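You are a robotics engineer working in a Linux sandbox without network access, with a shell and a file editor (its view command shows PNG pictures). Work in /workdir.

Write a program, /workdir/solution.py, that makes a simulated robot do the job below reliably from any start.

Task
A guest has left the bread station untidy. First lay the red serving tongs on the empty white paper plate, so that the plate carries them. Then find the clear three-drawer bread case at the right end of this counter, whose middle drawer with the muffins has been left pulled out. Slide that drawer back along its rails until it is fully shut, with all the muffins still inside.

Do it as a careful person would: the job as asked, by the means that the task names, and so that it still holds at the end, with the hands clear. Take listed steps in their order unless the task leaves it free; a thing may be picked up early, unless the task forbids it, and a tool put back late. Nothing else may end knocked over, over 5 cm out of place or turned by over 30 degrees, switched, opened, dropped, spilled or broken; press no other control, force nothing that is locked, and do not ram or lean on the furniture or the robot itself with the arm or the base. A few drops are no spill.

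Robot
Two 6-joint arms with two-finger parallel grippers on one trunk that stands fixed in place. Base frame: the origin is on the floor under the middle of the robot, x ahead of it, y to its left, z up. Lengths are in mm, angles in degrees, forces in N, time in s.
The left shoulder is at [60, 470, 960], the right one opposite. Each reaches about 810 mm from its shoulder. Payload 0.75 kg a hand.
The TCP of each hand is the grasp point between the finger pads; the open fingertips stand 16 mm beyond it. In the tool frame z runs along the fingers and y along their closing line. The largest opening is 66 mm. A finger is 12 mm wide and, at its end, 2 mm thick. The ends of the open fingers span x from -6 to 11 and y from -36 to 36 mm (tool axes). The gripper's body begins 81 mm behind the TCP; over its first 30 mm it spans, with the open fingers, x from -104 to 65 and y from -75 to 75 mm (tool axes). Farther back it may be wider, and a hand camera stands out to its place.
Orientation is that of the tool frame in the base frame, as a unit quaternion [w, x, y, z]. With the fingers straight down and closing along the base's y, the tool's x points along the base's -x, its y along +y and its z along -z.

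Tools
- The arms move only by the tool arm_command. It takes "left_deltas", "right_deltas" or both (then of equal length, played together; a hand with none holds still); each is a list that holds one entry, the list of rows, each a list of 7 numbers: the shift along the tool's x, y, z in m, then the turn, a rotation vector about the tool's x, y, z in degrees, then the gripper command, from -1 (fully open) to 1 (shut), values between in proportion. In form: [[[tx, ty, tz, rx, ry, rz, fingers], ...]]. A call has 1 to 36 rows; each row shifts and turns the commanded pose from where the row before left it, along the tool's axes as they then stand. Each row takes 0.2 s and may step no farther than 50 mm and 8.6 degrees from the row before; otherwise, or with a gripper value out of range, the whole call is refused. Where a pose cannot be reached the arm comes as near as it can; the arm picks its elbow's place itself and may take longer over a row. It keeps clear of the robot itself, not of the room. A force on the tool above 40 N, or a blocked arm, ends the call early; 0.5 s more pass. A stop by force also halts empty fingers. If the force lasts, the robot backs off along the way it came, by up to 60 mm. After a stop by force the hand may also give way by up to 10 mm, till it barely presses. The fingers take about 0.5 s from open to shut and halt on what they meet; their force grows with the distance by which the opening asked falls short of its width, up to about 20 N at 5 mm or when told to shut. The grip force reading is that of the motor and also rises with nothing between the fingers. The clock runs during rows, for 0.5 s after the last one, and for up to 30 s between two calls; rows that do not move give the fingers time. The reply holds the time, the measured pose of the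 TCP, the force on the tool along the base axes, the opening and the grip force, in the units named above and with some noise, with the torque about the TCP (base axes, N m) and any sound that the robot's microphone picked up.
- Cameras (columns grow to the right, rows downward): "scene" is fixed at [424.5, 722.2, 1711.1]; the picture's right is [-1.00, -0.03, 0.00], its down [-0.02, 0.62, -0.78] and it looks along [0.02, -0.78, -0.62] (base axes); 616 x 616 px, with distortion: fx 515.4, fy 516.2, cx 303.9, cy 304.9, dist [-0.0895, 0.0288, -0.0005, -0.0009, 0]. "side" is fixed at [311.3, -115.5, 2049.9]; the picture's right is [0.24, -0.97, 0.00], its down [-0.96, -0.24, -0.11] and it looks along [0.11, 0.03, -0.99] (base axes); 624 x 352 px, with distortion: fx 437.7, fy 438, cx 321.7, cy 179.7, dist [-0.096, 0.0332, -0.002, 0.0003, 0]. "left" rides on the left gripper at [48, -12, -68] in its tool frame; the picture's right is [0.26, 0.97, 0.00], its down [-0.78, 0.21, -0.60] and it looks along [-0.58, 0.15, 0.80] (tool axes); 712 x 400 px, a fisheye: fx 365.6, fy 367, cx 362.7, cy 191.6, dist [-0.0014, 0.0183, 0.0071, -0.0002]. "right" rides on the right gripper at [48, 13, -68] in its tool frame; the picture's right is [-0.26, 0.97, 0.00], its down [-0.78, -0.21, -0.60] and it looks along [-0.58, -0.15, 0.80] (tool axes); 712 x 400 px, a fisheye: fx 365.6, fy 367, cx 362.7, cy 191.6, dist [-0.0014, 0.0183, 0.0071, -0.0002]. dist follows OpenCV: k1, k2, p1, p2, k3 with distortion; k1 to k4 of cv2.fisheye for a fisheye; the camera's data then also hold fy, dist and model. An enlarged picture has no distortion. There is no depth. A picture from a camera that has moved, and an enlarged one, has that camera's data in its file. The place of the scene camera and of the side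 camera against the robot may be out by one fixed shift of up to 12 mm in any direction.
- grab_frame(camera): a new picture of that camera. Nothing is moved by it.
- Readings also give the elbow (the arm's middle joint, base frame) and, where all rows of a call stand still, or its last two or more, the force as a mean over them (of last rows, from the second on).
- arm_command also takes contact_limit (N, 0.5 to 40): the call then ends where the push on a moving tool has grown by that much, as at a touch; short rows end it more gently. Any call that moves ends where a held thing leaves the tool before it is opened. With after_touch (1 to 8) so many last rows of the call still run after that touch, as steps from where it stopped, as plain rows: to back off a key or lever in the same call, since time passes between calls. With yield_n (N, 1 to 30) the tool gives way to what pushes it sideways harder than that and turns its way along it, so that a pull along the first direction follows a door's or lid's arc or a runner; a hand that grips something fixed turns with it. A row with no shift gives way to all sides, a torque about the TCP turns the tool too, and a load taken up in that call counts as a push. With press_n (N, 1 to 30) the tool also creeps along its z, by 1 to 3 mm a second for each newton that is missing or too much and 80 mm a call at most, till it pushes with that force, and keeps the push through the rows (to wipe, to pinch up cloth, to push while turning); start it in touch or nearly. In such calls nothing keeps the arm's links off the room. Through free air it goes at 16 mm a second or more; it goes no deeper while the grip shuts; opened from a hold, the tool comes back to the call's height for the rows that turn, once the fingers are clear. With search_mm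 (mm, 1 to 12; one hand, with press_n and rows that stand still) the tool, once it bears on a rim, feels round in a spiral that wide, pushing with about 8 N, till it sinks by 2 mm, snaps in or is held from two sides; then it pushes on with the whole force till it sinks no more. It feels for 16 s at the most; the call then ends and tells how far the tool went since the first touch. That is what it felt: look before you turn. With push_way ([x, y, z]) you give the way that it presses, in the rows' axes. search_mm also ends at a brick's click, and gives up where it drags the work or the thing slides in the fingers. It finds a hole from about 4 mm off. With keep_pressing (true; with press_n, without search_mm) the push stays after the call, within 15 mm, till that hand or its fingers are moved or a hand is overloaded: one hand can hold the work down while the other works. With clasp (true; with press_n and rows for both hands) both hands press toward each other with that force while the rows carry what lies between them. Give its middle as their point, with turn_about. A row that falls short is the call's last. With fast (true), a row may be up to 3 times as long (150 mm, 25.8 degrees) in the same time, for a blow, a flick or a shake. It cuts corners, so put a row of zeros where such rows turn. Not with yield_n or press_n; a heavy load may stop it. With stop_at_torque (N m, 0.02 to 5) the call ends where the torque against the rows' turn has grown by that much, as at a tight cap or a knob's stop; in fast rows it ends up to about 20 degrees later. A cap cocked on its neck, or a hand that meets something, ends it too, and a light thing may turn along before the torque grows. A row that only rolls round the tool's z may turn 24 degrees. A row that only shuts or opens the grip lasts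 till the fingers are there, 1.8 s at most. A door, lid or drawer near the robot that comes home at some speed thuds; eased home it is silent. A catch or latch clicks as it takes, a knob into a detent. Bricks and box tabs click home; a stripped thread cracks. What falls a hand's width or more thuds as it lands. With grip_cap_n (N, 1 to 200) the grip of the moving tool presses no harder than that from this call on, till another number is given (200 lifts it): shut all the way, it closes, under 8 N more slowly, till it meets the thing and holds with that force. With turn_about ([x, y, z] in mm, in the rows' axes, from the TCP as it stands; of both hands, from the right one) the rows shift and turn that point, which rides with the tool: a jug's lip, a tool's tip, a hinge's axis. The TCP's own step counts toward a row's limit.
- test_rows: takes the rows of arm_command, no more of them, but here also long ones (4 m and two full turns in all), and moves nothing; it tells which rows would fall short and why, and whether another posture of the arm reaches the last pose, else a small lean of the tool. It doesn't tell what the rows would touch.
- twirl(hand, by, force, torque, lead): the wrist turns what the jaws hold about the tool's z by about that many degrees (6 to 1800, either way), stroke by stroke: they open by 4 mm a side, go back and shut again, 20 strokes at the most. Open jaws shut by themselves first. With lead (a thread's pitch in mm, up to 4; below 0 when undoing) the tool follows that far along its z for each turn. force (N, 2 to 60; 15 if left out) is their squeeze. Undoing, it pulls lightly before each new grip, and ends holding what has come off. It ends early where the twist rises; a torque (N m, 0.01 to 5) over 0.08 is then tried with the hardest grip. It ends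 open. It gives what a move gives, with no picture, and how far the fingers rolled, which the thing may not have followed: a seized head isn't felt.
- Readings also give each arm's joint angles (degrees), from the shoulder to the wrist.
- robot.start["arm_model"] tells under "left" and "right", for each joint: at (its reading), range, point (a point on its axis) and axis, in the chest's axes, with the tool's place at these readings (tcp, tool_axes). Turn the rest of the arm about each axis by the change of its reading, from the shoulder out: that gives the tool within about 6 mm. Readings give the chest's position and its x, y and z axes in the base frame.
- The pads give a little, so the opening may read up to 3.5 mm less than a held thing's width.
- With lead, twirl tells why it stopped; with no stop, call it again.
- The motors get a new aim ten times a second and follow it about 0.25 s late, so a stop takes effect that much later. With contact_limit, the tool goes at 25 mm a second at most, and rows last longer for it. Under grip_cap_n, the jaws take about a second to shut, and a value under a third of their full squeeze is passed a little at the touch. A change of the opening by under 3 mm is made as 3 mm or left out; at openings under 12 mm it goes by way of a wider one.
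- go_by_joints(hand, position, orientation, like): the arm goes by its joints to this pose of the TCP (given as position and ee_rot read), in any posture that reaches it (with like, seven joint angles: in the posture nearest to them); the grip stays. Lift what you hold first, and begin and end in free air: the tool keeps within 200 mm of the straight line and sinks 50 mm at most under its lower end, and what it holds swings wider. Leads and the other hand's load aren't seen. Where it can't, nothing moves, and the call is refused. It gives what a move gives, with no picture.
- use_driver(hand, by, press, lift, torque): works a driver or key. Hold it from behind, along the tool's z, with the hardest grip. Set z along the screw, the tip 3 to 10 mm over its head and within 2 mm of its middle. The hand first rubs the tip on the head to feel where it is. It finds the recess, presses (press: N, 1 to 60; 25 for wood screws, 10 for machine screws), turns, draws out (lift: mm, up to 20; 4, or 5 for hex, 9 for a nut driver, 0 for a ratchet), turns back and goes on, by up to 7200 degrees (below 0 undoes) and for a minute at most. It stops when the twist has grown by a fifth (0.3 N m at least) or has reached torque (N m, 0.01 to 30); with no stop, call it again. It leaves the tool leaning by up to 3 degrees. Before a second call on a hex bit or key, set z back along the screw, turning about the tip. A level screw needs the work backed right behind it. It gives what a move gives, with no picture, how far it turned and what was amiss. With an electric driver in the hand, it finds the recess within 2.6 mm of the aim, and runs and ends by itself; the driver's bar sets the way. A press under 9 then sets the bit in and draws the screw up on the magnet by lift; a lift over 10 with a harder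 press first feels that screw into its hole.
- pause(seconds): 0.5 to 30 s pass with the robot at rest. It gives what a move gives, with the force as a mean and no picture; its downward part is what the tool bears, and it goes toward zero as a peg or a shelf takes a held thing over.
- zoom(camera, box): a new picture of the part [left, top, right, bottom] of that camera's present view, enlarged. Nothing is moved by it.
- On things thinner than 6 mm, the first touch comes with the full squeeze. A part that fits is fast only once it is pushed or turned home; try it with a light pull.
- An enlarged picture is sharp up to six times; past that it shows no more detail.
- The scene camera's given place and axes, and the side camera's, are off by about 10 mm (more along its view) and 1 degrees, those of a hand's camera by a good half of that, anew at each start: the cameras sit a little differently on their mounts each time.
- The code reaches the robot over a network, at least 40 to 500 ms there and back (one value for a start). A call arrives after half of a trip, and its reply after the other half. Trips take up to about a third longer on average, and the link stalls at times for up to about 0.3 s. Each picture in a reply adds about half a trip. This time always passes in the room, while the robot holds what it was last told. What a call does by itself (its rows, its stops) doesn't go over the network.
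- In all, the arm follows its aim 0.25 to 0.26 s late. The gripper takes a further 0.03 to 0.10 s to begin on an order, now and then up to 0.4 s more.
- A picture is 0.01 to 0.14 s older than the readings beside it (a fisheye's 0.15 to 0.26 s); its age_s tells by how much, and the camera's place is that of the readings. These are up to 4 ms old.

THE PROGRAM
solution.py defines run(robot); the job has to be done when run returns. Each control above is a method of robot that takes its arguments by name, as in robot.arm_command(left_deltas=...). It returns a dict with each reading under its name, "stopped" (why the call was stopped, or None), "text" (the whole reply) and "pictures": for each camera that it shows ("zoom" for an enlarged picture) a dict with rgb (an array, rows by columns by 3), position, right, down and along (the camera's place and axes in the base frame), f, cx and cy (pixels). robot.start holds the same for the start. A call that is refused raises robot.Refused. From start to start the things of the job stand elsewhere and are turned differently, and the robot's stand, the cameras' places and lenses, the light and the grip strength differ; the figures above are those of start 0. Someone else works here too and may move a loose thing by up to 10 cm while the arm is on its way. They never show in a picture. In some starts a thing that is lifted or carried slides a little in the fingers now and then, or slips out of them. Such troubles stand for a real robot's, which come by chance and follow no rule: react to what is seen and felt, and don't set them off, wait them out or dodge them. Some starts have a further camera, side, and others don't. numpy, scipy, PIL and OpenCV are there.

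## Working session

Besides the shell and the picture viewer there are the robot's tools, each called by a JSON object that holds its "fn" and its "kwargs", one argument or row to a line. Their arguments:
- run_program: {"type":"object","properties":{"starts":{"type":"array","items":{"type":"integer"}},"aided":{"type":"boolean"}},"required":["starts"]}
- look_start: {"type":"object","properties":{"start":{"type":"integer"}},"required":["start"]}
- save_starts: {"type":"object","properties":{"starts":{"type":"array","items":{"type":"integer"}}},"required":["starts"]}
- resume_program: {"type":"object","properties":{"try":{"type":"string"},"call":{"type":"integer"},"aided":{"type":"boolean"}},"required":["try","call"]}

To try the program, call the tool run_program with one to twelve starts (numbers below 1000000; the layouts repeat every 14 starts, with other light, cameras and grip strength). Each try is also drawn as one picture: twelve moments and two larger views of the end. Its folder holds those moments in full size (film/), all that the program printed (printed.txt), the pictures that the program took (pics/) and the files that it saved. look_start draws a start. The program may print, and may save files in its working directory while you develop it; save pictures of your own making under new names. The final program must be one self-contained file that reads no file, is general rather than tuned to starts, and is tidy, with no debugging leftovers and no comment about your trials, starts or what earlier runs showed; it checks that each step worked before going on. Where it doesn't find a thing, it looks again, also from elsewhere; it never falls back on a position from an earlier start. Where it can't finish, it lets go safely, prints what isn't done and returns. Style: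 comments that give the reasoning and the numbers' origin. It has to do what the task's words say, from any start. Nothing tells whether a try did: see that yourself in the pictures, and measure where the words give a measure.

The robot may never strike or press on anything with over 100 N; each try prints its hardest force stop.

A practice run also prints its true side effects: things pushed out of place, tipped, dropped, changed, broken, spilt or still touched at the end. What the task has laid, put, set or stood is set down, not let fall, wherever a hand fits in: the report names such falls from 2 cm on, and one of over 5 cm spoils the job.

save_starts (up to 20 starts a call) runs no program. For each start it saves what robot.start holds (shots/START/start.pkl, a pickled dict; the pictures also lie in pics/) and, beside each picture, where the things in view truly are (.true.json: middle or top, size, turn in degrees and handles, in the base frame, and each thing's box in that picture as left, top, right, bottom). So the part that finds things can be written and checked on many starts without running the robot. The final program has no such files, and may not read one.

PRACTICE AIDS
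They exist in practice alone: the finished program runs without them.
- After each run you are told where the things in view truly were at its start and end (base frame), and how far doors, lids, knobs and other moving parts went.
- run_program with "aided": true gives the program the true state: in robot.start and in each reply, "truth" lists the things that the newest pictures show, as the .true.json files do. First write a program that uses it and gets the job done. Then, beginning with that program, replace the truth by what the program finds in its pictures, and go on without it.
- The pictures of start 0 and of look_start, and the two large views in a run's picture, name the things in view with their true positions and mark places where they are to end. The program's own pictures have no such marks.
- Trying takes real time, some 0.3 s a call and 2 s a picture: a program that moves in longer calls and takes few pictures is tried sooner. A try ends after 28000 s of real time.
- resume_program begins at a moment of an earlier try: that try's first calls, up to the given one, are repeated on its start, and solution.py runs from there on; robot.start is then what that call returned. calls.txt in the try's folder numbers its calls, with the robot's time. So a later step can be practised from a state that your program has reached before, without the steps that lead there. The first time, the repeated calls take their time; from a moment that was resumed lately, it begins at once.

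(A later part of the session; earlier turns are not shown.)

```bash
cd /workdir && sed -n 420,1000p solution.py
```

```text
            steps = np.diag([0.5, 0.5, 0.5, 1.0, 1.0, 0.3]) * blur
            return np.array([(misfit(x + s) - misfit(x - s)) / (2 * s.sum()) for s in steps]).T

        x = least_squares(misfit, x, gradient, x_scale=blur, max_nfev=10, ftol=3e-3).x

    # Stood on end or moved far in height, the model would fit any red streak.
    if abs(x[2]) > 50.0 or np.hypot(x[3], x[4]) > 22.0:
        return Tongs(*pose(x))
    drawn = outline(x, low, want.shape, shrink)
    near = cv2.dilate(drawn, np.ones((3, 3), np.uint8), iterations=int(12 * scale / shrink) + 1)
    drawn, want = (smooth(i * known, sigma / shrink) for i in (drawn, want * near))
    match = (drawn * want).sum() / np.sqrt((drawn ** 2).sum() * (want ** 2).sum() + 1e-6)
    place, axes = pose(x)
    uv = view.pixels(parts.mean(axis=1) @ axes.T + place).astype(np.float32)
    seen = cv2.remap(np.maximum(free, red), uv[None], None, cv2.INTER_LINEAR).mean()
    return Tongs(place, axes, float(match), float(seen))


def find_tongs(view, expected=None):
    """The open tongs, or None. If they aren't just where expected, they were moved by 10 cm at most."""
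    slack, fits = NEAR_SLACK if view.fisheye else FAR_SLACK, []
    if expected is None:
        guesses = tongs_guesses(view, TONGS_Z, 1.0)
    else:
        fits.append(fit_tongs(view, expected.sloping(0.0), slack))
        if fits[0].sure and fits[0].match > 0.9:
            return fits[0]
        guesses = tongs_guesses(view, expected.place[2], cells_within(200.0, expected.place))
    fits += [fit_tongs(view, guess, slack) for guess in guesses]
    return max((fit for fit in fits if fit.sure), key=lambda fit: fit.match + 0.1 * fit.seen, default=None)


def hang_askew(view, tongs):
    """Whether held tongs are over 10 degrees off level. When they slide, they swivel about the pads."""
    fits = [fit_tongs(view, tongs.sloping(angle), HELD_SLACK, TONGS_SPREAD) for angle in (0.0, -20.0, 20.0)]
    best = max(fits, key=lambda fit: fit.match)
    # Swung up to the lens, their near end fits no model, or fills a fifth of the picture and not a tenth.
    return abs(best.slope) > 10.0 or best.match < 0.9 or view.red().mean() > 0.16


# ---------------------------------------------------------------------------------------------
# The hand camera's true place

# The outline of an open finger's end as the hand camera sees it, in the tool frame: a point on its
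# outer edge, the tip's two corners, a point on its inner edge. The other finger mirrors it in y.
FINGER_OUTLINE = np.array([[12.6, 40.7, -2.0], [8.7, 33.4, 16.0], [-1.0, 33.0, 16.0], [-4.4, 33.0, -3.0]])


def mount_error(view, position, axes):
    """(score, shift in the tool frame) of the hand camera against its given place.

    It is off by 5 to 10 mm, most of the room the tongs have between the fingers. The shift that
    lays the open fingers' outline on the edges in the picture takes that out.
    """
    points, tangents = [], []
    for side in (1, -1):
        corners = FINGER_OUTLINE * [1, side, 1]
        for a, b in zip(corners, corners[1:]):
            points += list(np.linspace(a, b, 9)[1:-1])
            tangents += [side * (b - a) / np.linalg.norm(b - a)] * 7
    points, tangents = position + np.array(points) @ axes.T, np.array(tangents) @ axes.T
    along = view.pixels(points + tangents) - view.pixels(points)
    along /= np.linalg.norm(along, axis=1, keepdims=True)

    shift = np.zeros(3)
    for step, count, blur in ((1.25, 13, 2.5), (0.3, 5, 1.0)):
        gy, gx = np.gradient(smooth(np.log(view.light + 0.1), blur))
        scale = 1.0 / np.sqrt(gx ** 2 + gy ** 2 + (0.15 / blur) ** 2)   # any clear edge counts alike
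        steps = np.arange(-count, count + 1) * step
        shifts = shift + np.stack(np.meshgrid(steps, steps, steps), axis=-1).reshape(-1, 3)
        column, row = np.clip(view.pixels(points - (shifts @ axes.T)[:, None]), 0, view.size - 1).transpose(2, 0, 1)
        across = [map_coordinates(g * scale, [row, column], order=1) for g in (gx, gy)]
        score = (across[1] * along[:, 0] - across[0] * along[:, 1]).mean(axis=1)
        shift = shifts[np.argmax(score)]
    return float(score.max()), shift


# ---------------------------------------------------------------------------------------------
# The station as a whole

class Station:
    """Where the things on the counter are, and which camera showed each."""

    def __init__(self):
        self.places, self.headings, self.cameras = {}, {}, {}

    def enter(self, name, camera, find):
        self.places[name], self.headings[name], self.cameras[name] = find.place, find.heading, camera

    def shift(self, camera, by):
        """Move all that this camera showed."""
        for name in self.places:
            if self.cameras[name] == camera:
                self.places[name] = self.places[name] + by

    @property
    def heading(self):
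        """Into the counter, and so along the drawer's rails."""
        return self.headings["counter"]

    def local(self, points):
        """Points in the counter's frame: depth behind its edge, way along it to the left, and height."""
        return (points - self.places["counter"] * [1, 1, 0]) @ turned(self.heading)

    def placed(self, local):
        return local @ turned(self.heading).T + self.places["counter"] * [1, 1, 0]

    def gap(self, points):
        """The distance from each point to the nearest obstacle."""
        points = self.local(points)
        return np.min([np.linalg.norm(np.maximum(np.maximum(low - points, points - high), 0), axis=-1)
                       for low, high in self.obstacles()], axis=0)

    def obstacles(self):
        """Boxes, as their low and high corners in the counter's frame."""
        (deep, aside, _), (row, middle, _) = (self.local(self.places[name]) for name in ("holder", "muffins"))
        pane, half = row - PANE_AHEAD - 6.0, HOLDER_HALF + 3.0
        return np.array([
            [(285, -3000, 0), (900, 3000, COUNTER_Z + 195)],                                # the toasters
            [(deep - half, aside - half, 0), (900, aside + half, COUNTER_Z + 310)],         # holder and utensils
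            [(CASE_DEPTH, middle - 220, 0), (900, middle + 220, 2000)],                     # the case
            [(pane, middle - 205, HANDLE_Z - 45), (900, middle + 205, HANDLE_Z + 150)],     # the drawer
            [(pane - 40, middle - 60, HANDLE_Z - 12), (900, middle + 60, HANDLE_Z + 12)]])  # its handle


# ---------------------------------------------------------------------------------------------
# Planning
#
# A pose is (x, y, z, heading, tilt, lean): the fingers point forward along the heading by the tilt
# from straight down, and close across it; planned poses have no lean, so they close level.
# Headings aren't wrapped along a way, so that the wrist turns through the side on which it can.

SHOULDERS = {"left": np.array([60.0, 470.0, 960.0]), "right": np.array([60.0, -470.0, 960.0])}
UPPER_ARM, FOREARM, WRIST_TO_TCP = 306.0, 300.0, 200.0      # from the arm model's joint points
FINGERS_DOWN = np.array([-1.0, 1.0, -1.0])                  # the tool's axes at no heading or tilt
STRIDE = np.array([1.0, 1.0, 1.0, 3.0, 3.0, 3.0])           # along a way, a degree counts as 3 mm
# With the wrist this far from the shoulder, the elbow's lever has shrunk to 78 mm, and its
# friction of about 3 N m reads as the 40 N at which the arm stops.
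WRIST_REACH = 585.0

# Balls (x, y, z, radius) in the tool frame that cover the hand above its fingertips: the fingers,
# the body, the camera, the bracket opposite it and the wrist.
HAND_BALLS = np.array([(0, 34, 0, 14), (0, -34, 0, 14), (0, 40, -45, 26), (0, -40, -45, 26),
                       (0, 45, -100, 38), (0, -45, -100, 38), (40, 0, -88, 30), (-82, 0, -118, 42),
                       (0, 0, -155, 45), (0, 0, -200, 45)], float)

# Tilting the hand lengthens the reach. So do gripping the tongs short of their middle, gripping them
# askew, and laying their middle short of the plate's; these are used only as far as needed.
TILTS = (0.0, 10.0, 20.0, 26.0, 32.0, 37.0)     # from 45 on, the camera would touch the tongs
# (short, skew): 17 mm towards the blades, or 10 degrees, use up 4 of the 20 mm to spare in the hand.
GRIP_STYLES = ((0, 0), (17, 0), (34, 0), (0, 10), (17, 10), (34, 10), (0, 18), (17, 18))
GOALS_SHORT = (0.0, 10.0, 20.0, 30.0)           # the plate's flat floor is 75 mm in radius

GRIP_ABOVE = 5.0                        # TCP over the tongs' axis: the fingertips end 3 mm above the counter
LOOK_HEIGHTS = (115.0, 70.0, 38.0)      # from 38 mm over the grip, the fingertips clear the tongs
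CARRY_HEIGHT = 60.0                     # under 5 cm above the plate's rim, and clear of it up to a slope of 14
ASKEW_HEIGHT = 50.0                     # this much higher, the tongs clear it up to a slope of 40

# heading is the hand's; flip is 0 with the blades ahead of it and 180 with the hinge.
Grip = namedtuple("Grip", "side heading flip tilt short skew")


def tool_axes(poses):
    """The tool's x, y and z axes, as the columns of a matrix for each pose."""
    turns = Rotation.from_euler("ZYX", poses[..., 3:].reshape(-1, 3) * [1, -1, 1], degrees=True)
    return turns.as_matrix().reshape(poses.shape[:-1] + (3, 3)) * FINGERS_DOWN


def pose_of(place, axes, near):
    """The pose with these tool axes; its angles are those nearest to another pose's."""
    angles = Rotation.from_matrix(axes * FINGERS_DOWN).as_euler("ZYX", degrees=True) * [1, -1, 1]
    return np.concatenate([place, near[3:] + wrap(angles - near[3:])])


def pose_at(place, heading, tilt):
    poses = np.zeros(np.broadcast_shapes(np.shape(place)[:-1], np.shape(heading)) + (6,))
    poses[..., :3], poses[..., 3], poses[..., 4] = place, heading, tilt
    return poses


def raised(poses, height, back=0.0):
    """The poses lifted by height and drawn back against their heading."""
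    poses = np.array(poses, float)
    poses[..., :3] += height * UP - back * unit(poses[..., 3])
    return poses


def backed(pose, height):
    """The pose lifted, and drawn back so that the hand camera keeps the same spot in view."""
    return raised(pose, height, height * np.tan(np.radians(pose[..., 4:5] + 15.0)))


def above(pose, height):
    """A pose on the way down to a grip: first aslant, then straight down."""
    straight = min(height, LOOK_HEIGHTS[-1])
    return backed(raised(pose, straight), height - straight)


def carried(pose, level=TONGS_Z + GRIP_ABOVE + CARRY_HEIGHT):
    """The pose on the level at which the tongs are carried."""
    return raised(pose, level - pose[2])


def bearing(side, place):
    return heading_of(np.asarray(place)[..., :3] - SHOULDERS[side])


def tucked(side, angle):
    """The home pose, swung round the shoulder: high, and short of everything on the counter.

    Sideways it reaches 8 cm farther, which keeps the elbow from the wall beside the robot.
    """
    radius = 240.0 + 80.0 * ramp(np.abs(angle), 25.0, 70.0)
    return pose_at(SHOULDERS[side] + radius[..., None] * unit(angle) + 197.0 * UP, angle, 0.0)


def holding(grip, places, headings):
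    """The poses of a hand with this grip on tongs whose middle is at these places."""
    outward = bearing(grip.side, places)
    return raised(pose_at(places, outward + wrap(headings - outward), grip.tilt), GRIP_ABOVE, grip.short)


def taking(grip, places, headings):
    """The same before the fingers close, which turns the tongs into line with a hand that is askew."""
    poses = holding(grip, places, headings)
    poses[..., 3] += np.clip(bearing(grip.side, poses) - poses[..., 3], -grip.skew, grip.skew)
    return poses


def between(a, b, step):
    """Evenly spaced poses after a, up to b."""
    count = int(np.ceil(max(np.linalg.norm((b - a) * STRIDE) / step, 1)))
    return np.linspace(a, b, count + 1)[1:]


def joints(side, poses):
    """Where the elbow and the wrist are at these poses; the elbow stands over the line to the wrist."""
    wrist = poses[..., :3] - WRIST_TO_TCP * tool_axes(poses)[..., 2]
    span = wrist - SHOULDERS[side]
    length = np.linalg.norm(span, axis=-1, keepdims=True)
    along = (UPPER_ARM ** 2 - FOREARM ** 2 + length ** 2) / (2 * length)
    rise = np.sqrt(np.maximum(UPPER_ARM ** 2 - along ** 2, 0))
    return SHOULDERS[side] + (along * span + rise * np.cross(span, unit(heading_of(span) + 90))) / length, wrist


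def spare_reach(side, poses):
    """How much farther from the shoulder the wrist may go than it is at these poses."""
    return WRIST_REACH - np.linalg.norm(joints(side, poses)[1] - SHOULDERS[side], axis=-1)


def nodded(side, pose, height):
    """The pose lifted by the shoulder alone, with the other joints at rest."""
    span, outward = pose[:3] - SHOULDERS[side], bearing(side, joints(side, pose)[1])
    turn = Rotation.from_rotvec(unit(outward - 90.0) * height / (span @ unit(outward))).as_matrix()
    return pose_of(SHOULDERS[side] + turn @ span, turn @ tool_axes(pose), pose)


def room(side, poses, station, laden=False):
    """The least margin at each pose: to things, to the end of the reach and to the wrist's limits.

    Margins are scaled so that 20 is comfortable for each kind, and 0 is the limit.
    """
    def direction(vectors):
        return vectors / (np.linalg.norm(vectors, axis=-1, keepdims=True) + 1e-9)

    def angle(a, b):
        return np.degrees(np.arccos(np.clip((a * b).sum(axis=-1), -1, 1)))

    place, axes = poses[..., :3], tool_axes(poses)
    elbow, wrist = joints(side, poses)
    outward, forearm = bearing(side, wrist), direction(wrist - elbow)
    bend, pivot = angle(forearm, axes[..., 2]), direction(np.cross(forearm, axes[..., 2]))
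    # The wrist bends to 126 degrees and is awkward when nearly straight; its two rolls end at 175.
    margins = [spare_reach(side, poses), 3 * (bend - 12), 2 * (120 - bend), 110 - angle(pivot, unit(outward + 90)),
               160 - angle(pivot, axes[..., 1]), 150 - np.abs(poses[..., 3] - outward)]

    balls = [place[..., None, :] + HAND_BALLS[:, :3] @ axes.swapaxes(-1, -2),
             wrist[..., None, :] - np.array([[80.0], [160.0], [240.0]]) * forearm[..., None, :]]
    radii = [HAND_BALLS[:, 3], [40.0] * 3]
    if laden:
        # Shut tongs, long enough either way that it doesn't matter which end is ahead.
        balls.append(place[..., None, :] + np.linspace(-140, 150, 9)[:, None] * unit(poses[..., None, 3]))
        radii.append([15.0] * 9)
        # Their weight stays well over the counter, should they slip out.
        margins.append(station.local(place)[..., 0] - 40.0)
    gaps = station.gap(np.concatenate(balls, axis=-2)) - np.concatenate(radii)
    return np.min(margins + [0.6 * (gaps.min(axis=-1) - 5.0)], axis=0)


def blade_room(places, headings, station):
    """The margin of the blades, once the tongs lie open at these places: they are to lean on nothing."""
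    tips = [places + TIPS_X * unit(headings) + BLADE[-1][1] * unit(headings + side) for side in (90.0, -90.0)]
    return station.gap(np.array(tips)).min(axis=0) - 15.0       # they come to lie that far off the plan


def worry(margin):
    """What a margin costs: 1 at the limit, next to nothing from 30 on."""
    return np.exp(-np.maximum(margin, -100.0) / 10.0)


def stand_room(side, poses, station, laden=False):
    """The room at these poses on the counter, and all the way to them from the tucked pose."""
    way = [above(poses, height) for height in (0.0,) + LOOK_HEIGHTS]
    start = tucked(side, bearing(side, way[-1]))
    way += [way[-1] + share * (start - way[-1]) for share in (0.2, 0.4, 0.7)]
    margin = room(side, np.stack(way), station).min(axis=0)
    return np.minimum(margin, room(side, poses, station, True)) if laden else margin


def best_way(side, start, end, station):
    """(room, via) of the best way for the held tongs: straight or bent, turning early or late."""
    vias = []
    for share in (0.0, 0.35, 0.7):
        on_line = (start + share * (end - start))[:3]
        straight = station.local(on_line)[0]
        for depth in (straight, 75.0, 120.0):
            place = on_line + (depth - straight) * unit(station.heading)
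            vias += [pose_at(place, start[3] + turn * (end[3] - start[3]), start[4]) for turn in (share, 0, 1)]
    ways = np.concatenate([np.linspace(start, vias, 9), np.linspace(vias, end, 9)])
    margins = room(side, ways, station, True)
    # Where the tongs were found close to something, that counts only once they could be clear of it.
    gone = np.linalg.norm((ways - start) * STRIDE, axis=-1)
    margins = (margins + max(10.0 - margins[0, 0], 0.0) * ramp(gone, 100.0, 0.0)).min(axis=0)
    detour = np.linalg.norm(np.diff(ways[..., :4], axis=0), axis=-1).sum(axis=0)
    best = np.argmin(worry(margins) + 0.001 * detour)
    return margins[best], vias[best]


@dataclass
class Leg:
    """One arm takes the tongs, carries them and lays them down with their middle at the goal."""
    cost: float
    margin: float
    grip: Grip
    start: np.ndarray
    end: np.ndarray
    goal: np.ndarray

    @property
    def onto_plate(self):
        return self.goal[2] == ON_PLATE_Z


def grips_on(heading, sides=tuple(SHOULDERS), flips=(0.0, 180.0)):
    """The grips on tongs that lie along this heading."""
    return [Grip(side, heading + flip, flip, tilt, *style)
            for side in sides for flip in flips for tilt in TILTS for style in GRIP_STYLES]


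def awkwardness(grip):
    """Among equals, a middling tilt and a straight grip in the middle are best.

    A grip towards the hinge counts twice, as it lets the long end droop.
    """
    tightness = abs(grip.short) / 17.0 * (1.0 if wrap(grip.flip) else 2.0) + grip.skew / 10.0
    return 0.0007 * (grip.tilt - 20.0) ** 2 + 0.3 * tightness + 0.06 * tightness ** 2


def plate_goals(station):
    """(places, the hand's headings, costs) of the ways in which the tongs may lie on the plate."""
    headings, short = (a.ravel() for a in np.meshgrid(np.arange(-180.0, 180.0, 10.0), GOALS_SHORT))
    places = station.places["plate"] - short[:, None] * unit(headings)
    places[:, 2] = ON_PLATE_Z
    return places, headings, (short / 21.0) ** 2


def relay_goals(station):
    """The same for free spots on the counter; their cost is that of a further leg to the plate."""
    depth, along, headings = (a.ravel() for a in np.meshgrid(
        (75.0, 115.0, 155.0), np.arange(140.0, 420.0, 35.0), np.arange(-180.0, 180.0, 15.0)))
    plate = station.places["plate"]
    places = station.placed(np.stack([depth, station.local(plate)[1] + along, np.full_like(depth, TONGS_Z)], -1))
    # Open, the tongs are up to 75 mm wide; they are to lie 25 mm clear of the plate.
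    axis = places + np.linspace(-120, 120, 7)[:, None, None] * unit(headings)
    free = apart(axis, plate).min(axis=0) > PLATE_RADIUS + 60
    places, headings = places[free], headings[free]
    on_plate, turns, extra = plate_goals(station)
    onward = []
    for grip in (grip for grip in grips_on(0.0) if not grip.skew):
        at_plate = stand_room(grip.side, holding(grip, on_plate, turns), station, True)
        at_spots = stand_room(grip.side, holding(grip, places, headings + grip.heading), station)
        # The tongs come to lie a centimetre off the spot; the end counts twice, as it does in a leg.
        onward.append(worry(at_spots - 10.0) + (2 * worry(at_plate) + extra).min() + awkwardness(grip))
    return places, headings, np.min(onward, axis=0)


def best_leg(station, place, grips, goals):
    """The best leg with one of these grips, from tongs at this place to one of these goals."""
    places, headings, extra = goals
    legs = []
    for grip in grips:
        start, ends = taking(grip, place, grip.heading), holding(grip, places, headings)
        at_start, at_ends = stand_room(grip.side, start, station), stand_room(grip.side, ends, station, True)
        at_rest = blade_room(places, headings + grip.flip, station)
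        # Among equals, take the shortest turn and way.
        costs = (worry(at_start) + worry(at_ends) + worry(at_rest) + extra + awkwardness(grip)
                 + 0.0005 * apart(ends, start) + 0.002 * np.abs(ends[:, 3] - start[3]))
        legs += [Leg(costs[i], min(at_start, at_ends[i]), grip, start, ends[i], places[i])
                 for i in np.argsort(costs)[:8]]

    # The way between can only add to the cost, so it is worked out for the cheapest legs alone.
    best = None
    for leg in sorted(legs, key=lambda leg: leg.cost):
        if best and leg.cost >= best.cost:
            break
        margin, _ = best_way(leg.grip.side, carried(leg.start), carried(leg.end), station)
        leg.cost, leg.margin = leg.cost + worry(margin), min(leg.margin, margin)
        if not best or leg.cost < best.cost:
            best = leg
    return best


def plan_leg(station, place, grips):
    """The next leg: onto the plate, or, where that is too tight, to a free spot for another grip."""
    direct = best_leg(station, place, grips, plate_goals(station))
    if direct.margin >= 5.0:
        return direct
    relay = best_leg(station, place, grips, relay_goals(station))
    return relay if relay.cost + 1.0 < direct.cost else direct      # handling them twice is a risk too


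# ---------------------------------------------------------------------------------------------
# Moving

RISING_LEAD = 20.0      # sag and the shoulder's friction: the command's height over a rising tool


class Arm:
    """One arm. Its soft joints stick up to 35 mm short of a command, so fine moves go by the readings."""

    def __init__(self, robot, side):
        self.robot, self.side = robot, side
        self.fingers = -1.0
        self.aim = np.zeros(6)
        self.read(robot.start)
        self.aim = self.pose.copy()         # the commanded pose
        self.mount = (0.5, np.zeros(3))     # the best score of mount_error so far, and its shift
        self.corrected(robot.start["pictures"][side])

    def read(self, reply):
        w, x, y, z = reply[self.side + "_ee_rot"]
        self.axes = Rotation.from_quat([x, y, z, w]).as_matrix()
        self.pose = pose_of(reply[self.side + "_position"], self.axes, self.aim)
        self.force = np.array(reply[self.side + "_ft_force"], float)
        self.width = reply[self.side + "_gripper_width"]
        self.heard = " ".join(line for line in reply["text"].splitlines() if line.startswith("heard"))

    def send(self, aims):
        """Command these poses, one a row. A stop leaves the command where the tool then is."""
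        # A last row at rest lets the arm settle: a hand camera's picture is a quarter second old.
        aims, stops = np.vstack([aims, aims[-1]]), 0
        while len(aims):
            way, aims = np.vstack([self.aim, aims[:36]]), aims[36:]
            axes = tool_axes(way)
            shifts = np.einsum("nij,ni->nj", axes[:-1], np.diff(way[:, :3], axis=0)) / 1000.0
            turns = Rotation.from_matrix(axes[:-1].swapaxes(1, 2) @ axes[1:]).as_rotvec(degrees=True)
            rows = np.column_stack([shifts, turns, np.full(len(shifts), self.fingers)]).tolist()
            reply = self.robot.arm_command(**{self.side + "_deltas": [rows]})
            self.aim = way[-1].copy()
            self.read(reply)
            if reply["stopped"]:
                self.aim, stops = self.pose.copy(), stops + 1
                # Near the end of the reach, friction alone can read as 40 N: go on, three times at most.
                if "force" not in reply["stopped"] or spare_reach(self.side, self.pose) > 25.0 or stops > 3:
                    raise Setback(f"the {self.side} arm was {reply['stopped']}")
                rest = way[np.argmin(np.linalg.norm((way - self.pose) * STRIDE, axis=1)):]
                aims = np.vstack([between(self.aim, rest[0], 5.0), rest, aims])

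    def travel(self, *poses, step=24.0):
        """Go through free air, where being a centimetre off doesn't matter."""
        corners = (self.aim,) + poses
        self.send(np.vstack([between(a, b, step) for a, b in zip(corners, corners[1:])]))

    def reach(self, pose, within=np.inf, tries=3, step=12.0):
        """Move the command by what is missing to the pose, till the tool is that near."""
        for _ in range(tries):
            # Friction and sag explain this much at most; more would press on something.
            lead = np.clip(self.aim - self.pose, [-15, -15, -12, -5, -6, -5], [15, 15, 35, 5, 6, 5])
            # Where the upper arm has to rise, the hand would dip till the shoulder gets going.
            rising = joints(self.side, pose)[0][2] > joints(self.side, self.pose)[0][2] + 2.0
            slack = max(RISING_LEAD - lead[2], 0.0) if rising else 0.0
            self.travel(nodded(self.side, self.aim, slack), nodded(self.side, pose + lead, slack), step=step)
            if np.linalg.norm((self.pose - pose)[:3]) <= within:
                break

    def sink(self, lowest, expected):
        """Go down till something bears the hand, or to the lowest height; True if something does.

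        The arm gives by 1 mm a newton, so a touch shows as the tool falling behind its command.
        Only the shoulder moves, so that no other joint's friction blurs that. The shoulder's own has
        to be taken up first, hence more lag is asked for far above the expected touch.
        """
        free_lag, lag, borne = 7.0, 0.0, False
        for _ in range(40):
            height = self.pose[2]
            if borne or height < lowest + 2.0:
                break
            self.travel(nodded(self.side, self.aim, -4.0))
            lag = self.pose[2] - self.aim[2]
            if height - self.pose[2] > 2.5:
                free_lag = max(lag, 0.0)
            else:
                borne = lag > (free_lag + 4.5 if self.pose[2] < expected + 10.0 else 15.0)
        if lag > free_lag + 2.0:
            self.travel(nodded(self.side, self.aim, lag - free_lag))    # stop pressing
        return borne

    def set_fingers(self, *commands):
        """Give the fingers these commands in turn, with time for each, the tool at rest."""
        for self.fingers in commands:
            self.send([self.aim] * 3)

    def swing(self, angle):
        """From one tucked pose to another, round the shoulder."""
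        start = self.aim[3]
        if abs(angle - start) > 2.0:
            self.travel(*tucked(self.side, np.linspace(start, angle, int(abs(angle - start) / 20.0) + 2)))

    def view(self):
        return self.corrected(self.robot.grab_frame(camera=self.side)["pictures"][self.side])

    def corrected(self, picture):
        """A picture of the hand camera, its place set right by the open fingers."""
        view = View(picture)
        if self.width > 64.0 and self.pose[2] > TONGS_Z + 90.0:     # nothing lies between them
            self.mount = max(self.mount, mount_error(view, self.pose[:3], self.axes), key=lambda m: m[0])
        view.origin += self.axes @ self.mount[1]
        return view


# ---------------------------------------------------------------------------------------------
# The job

REST_BEARING = 90.0         # pointing left, an arm hides nothing on the counter from a fixed camera
LOOKOUT_BEARINGS = {"left": (-48.0, -25.0), "right": (12.0, 42.0)}      # together they cover the counter

HELD_WIDTH = (8.0, 20.0)    # both arms of the tongs, squeezed together, read 12 mm; one alone, 5 mm
WELL_ON_PLATE = 50.0        # this far off centre, the tongs' weight is still well within the plate's foot

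PUSH_TILT = 65.0            # so flat that the hand's bracket passes under the top drawer's handle
PUSH_Z = HANDLE_Z + 45.0    # on the drawer's front, where fingers and camera clear its handle
PUSH_SHORT = 21.0           # from the TCP to the front's inner face while the fingertips touch it
DEPTH_DOUBT = 35.0          # a fixed camera and the arm may differ this much on where the drawer is


@dataclass
class Load:
    """The tongs in a hand: the grip, their pose against the hand's place and heading, and its level."""
    grip: Grip
    in_hand: Tongs
    level: float
    askew: bool = False


class Job:
    def __init__(self, robot):
        self.robot = robot
        self.arms = {side: Arm(robot, side) for side in SHOULDERS}
        # What must be added to each fixed camera's given place to agree with the arms.
        self.shifts = {name: np.zeros(3) for name in ("scene", "side") if name in robot.start["pictures"]}
        self.station = Station()

    # Looking

    def view(self, camera):
        view = View(self.robot.grab_frame(camera=camera)["pictures"][camera])
        view.origin += self.shifts[camera]
        return view

    def looks(self):
        """(camera, view) from one place after another: the fixed cameras first, then the hands'."""
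        for arm in self.arms.values():
            arm.swing(REST_BEARING)
        for camera in self.shifts:
            yield camera, self.view(camera)
        for side, arm in self.arms.items():
            for angle in LOOKOUT_BEARINGS[side]:
                arm.swing(angle)
                # As high as the arm goes with ease, and tilted so as to see from the edge to the case.
                arm.travel(pose_at(raised(tucked(side, angle), 100.0, 20.0)[:3], angle, 10.0))
                view = arm.view()
```

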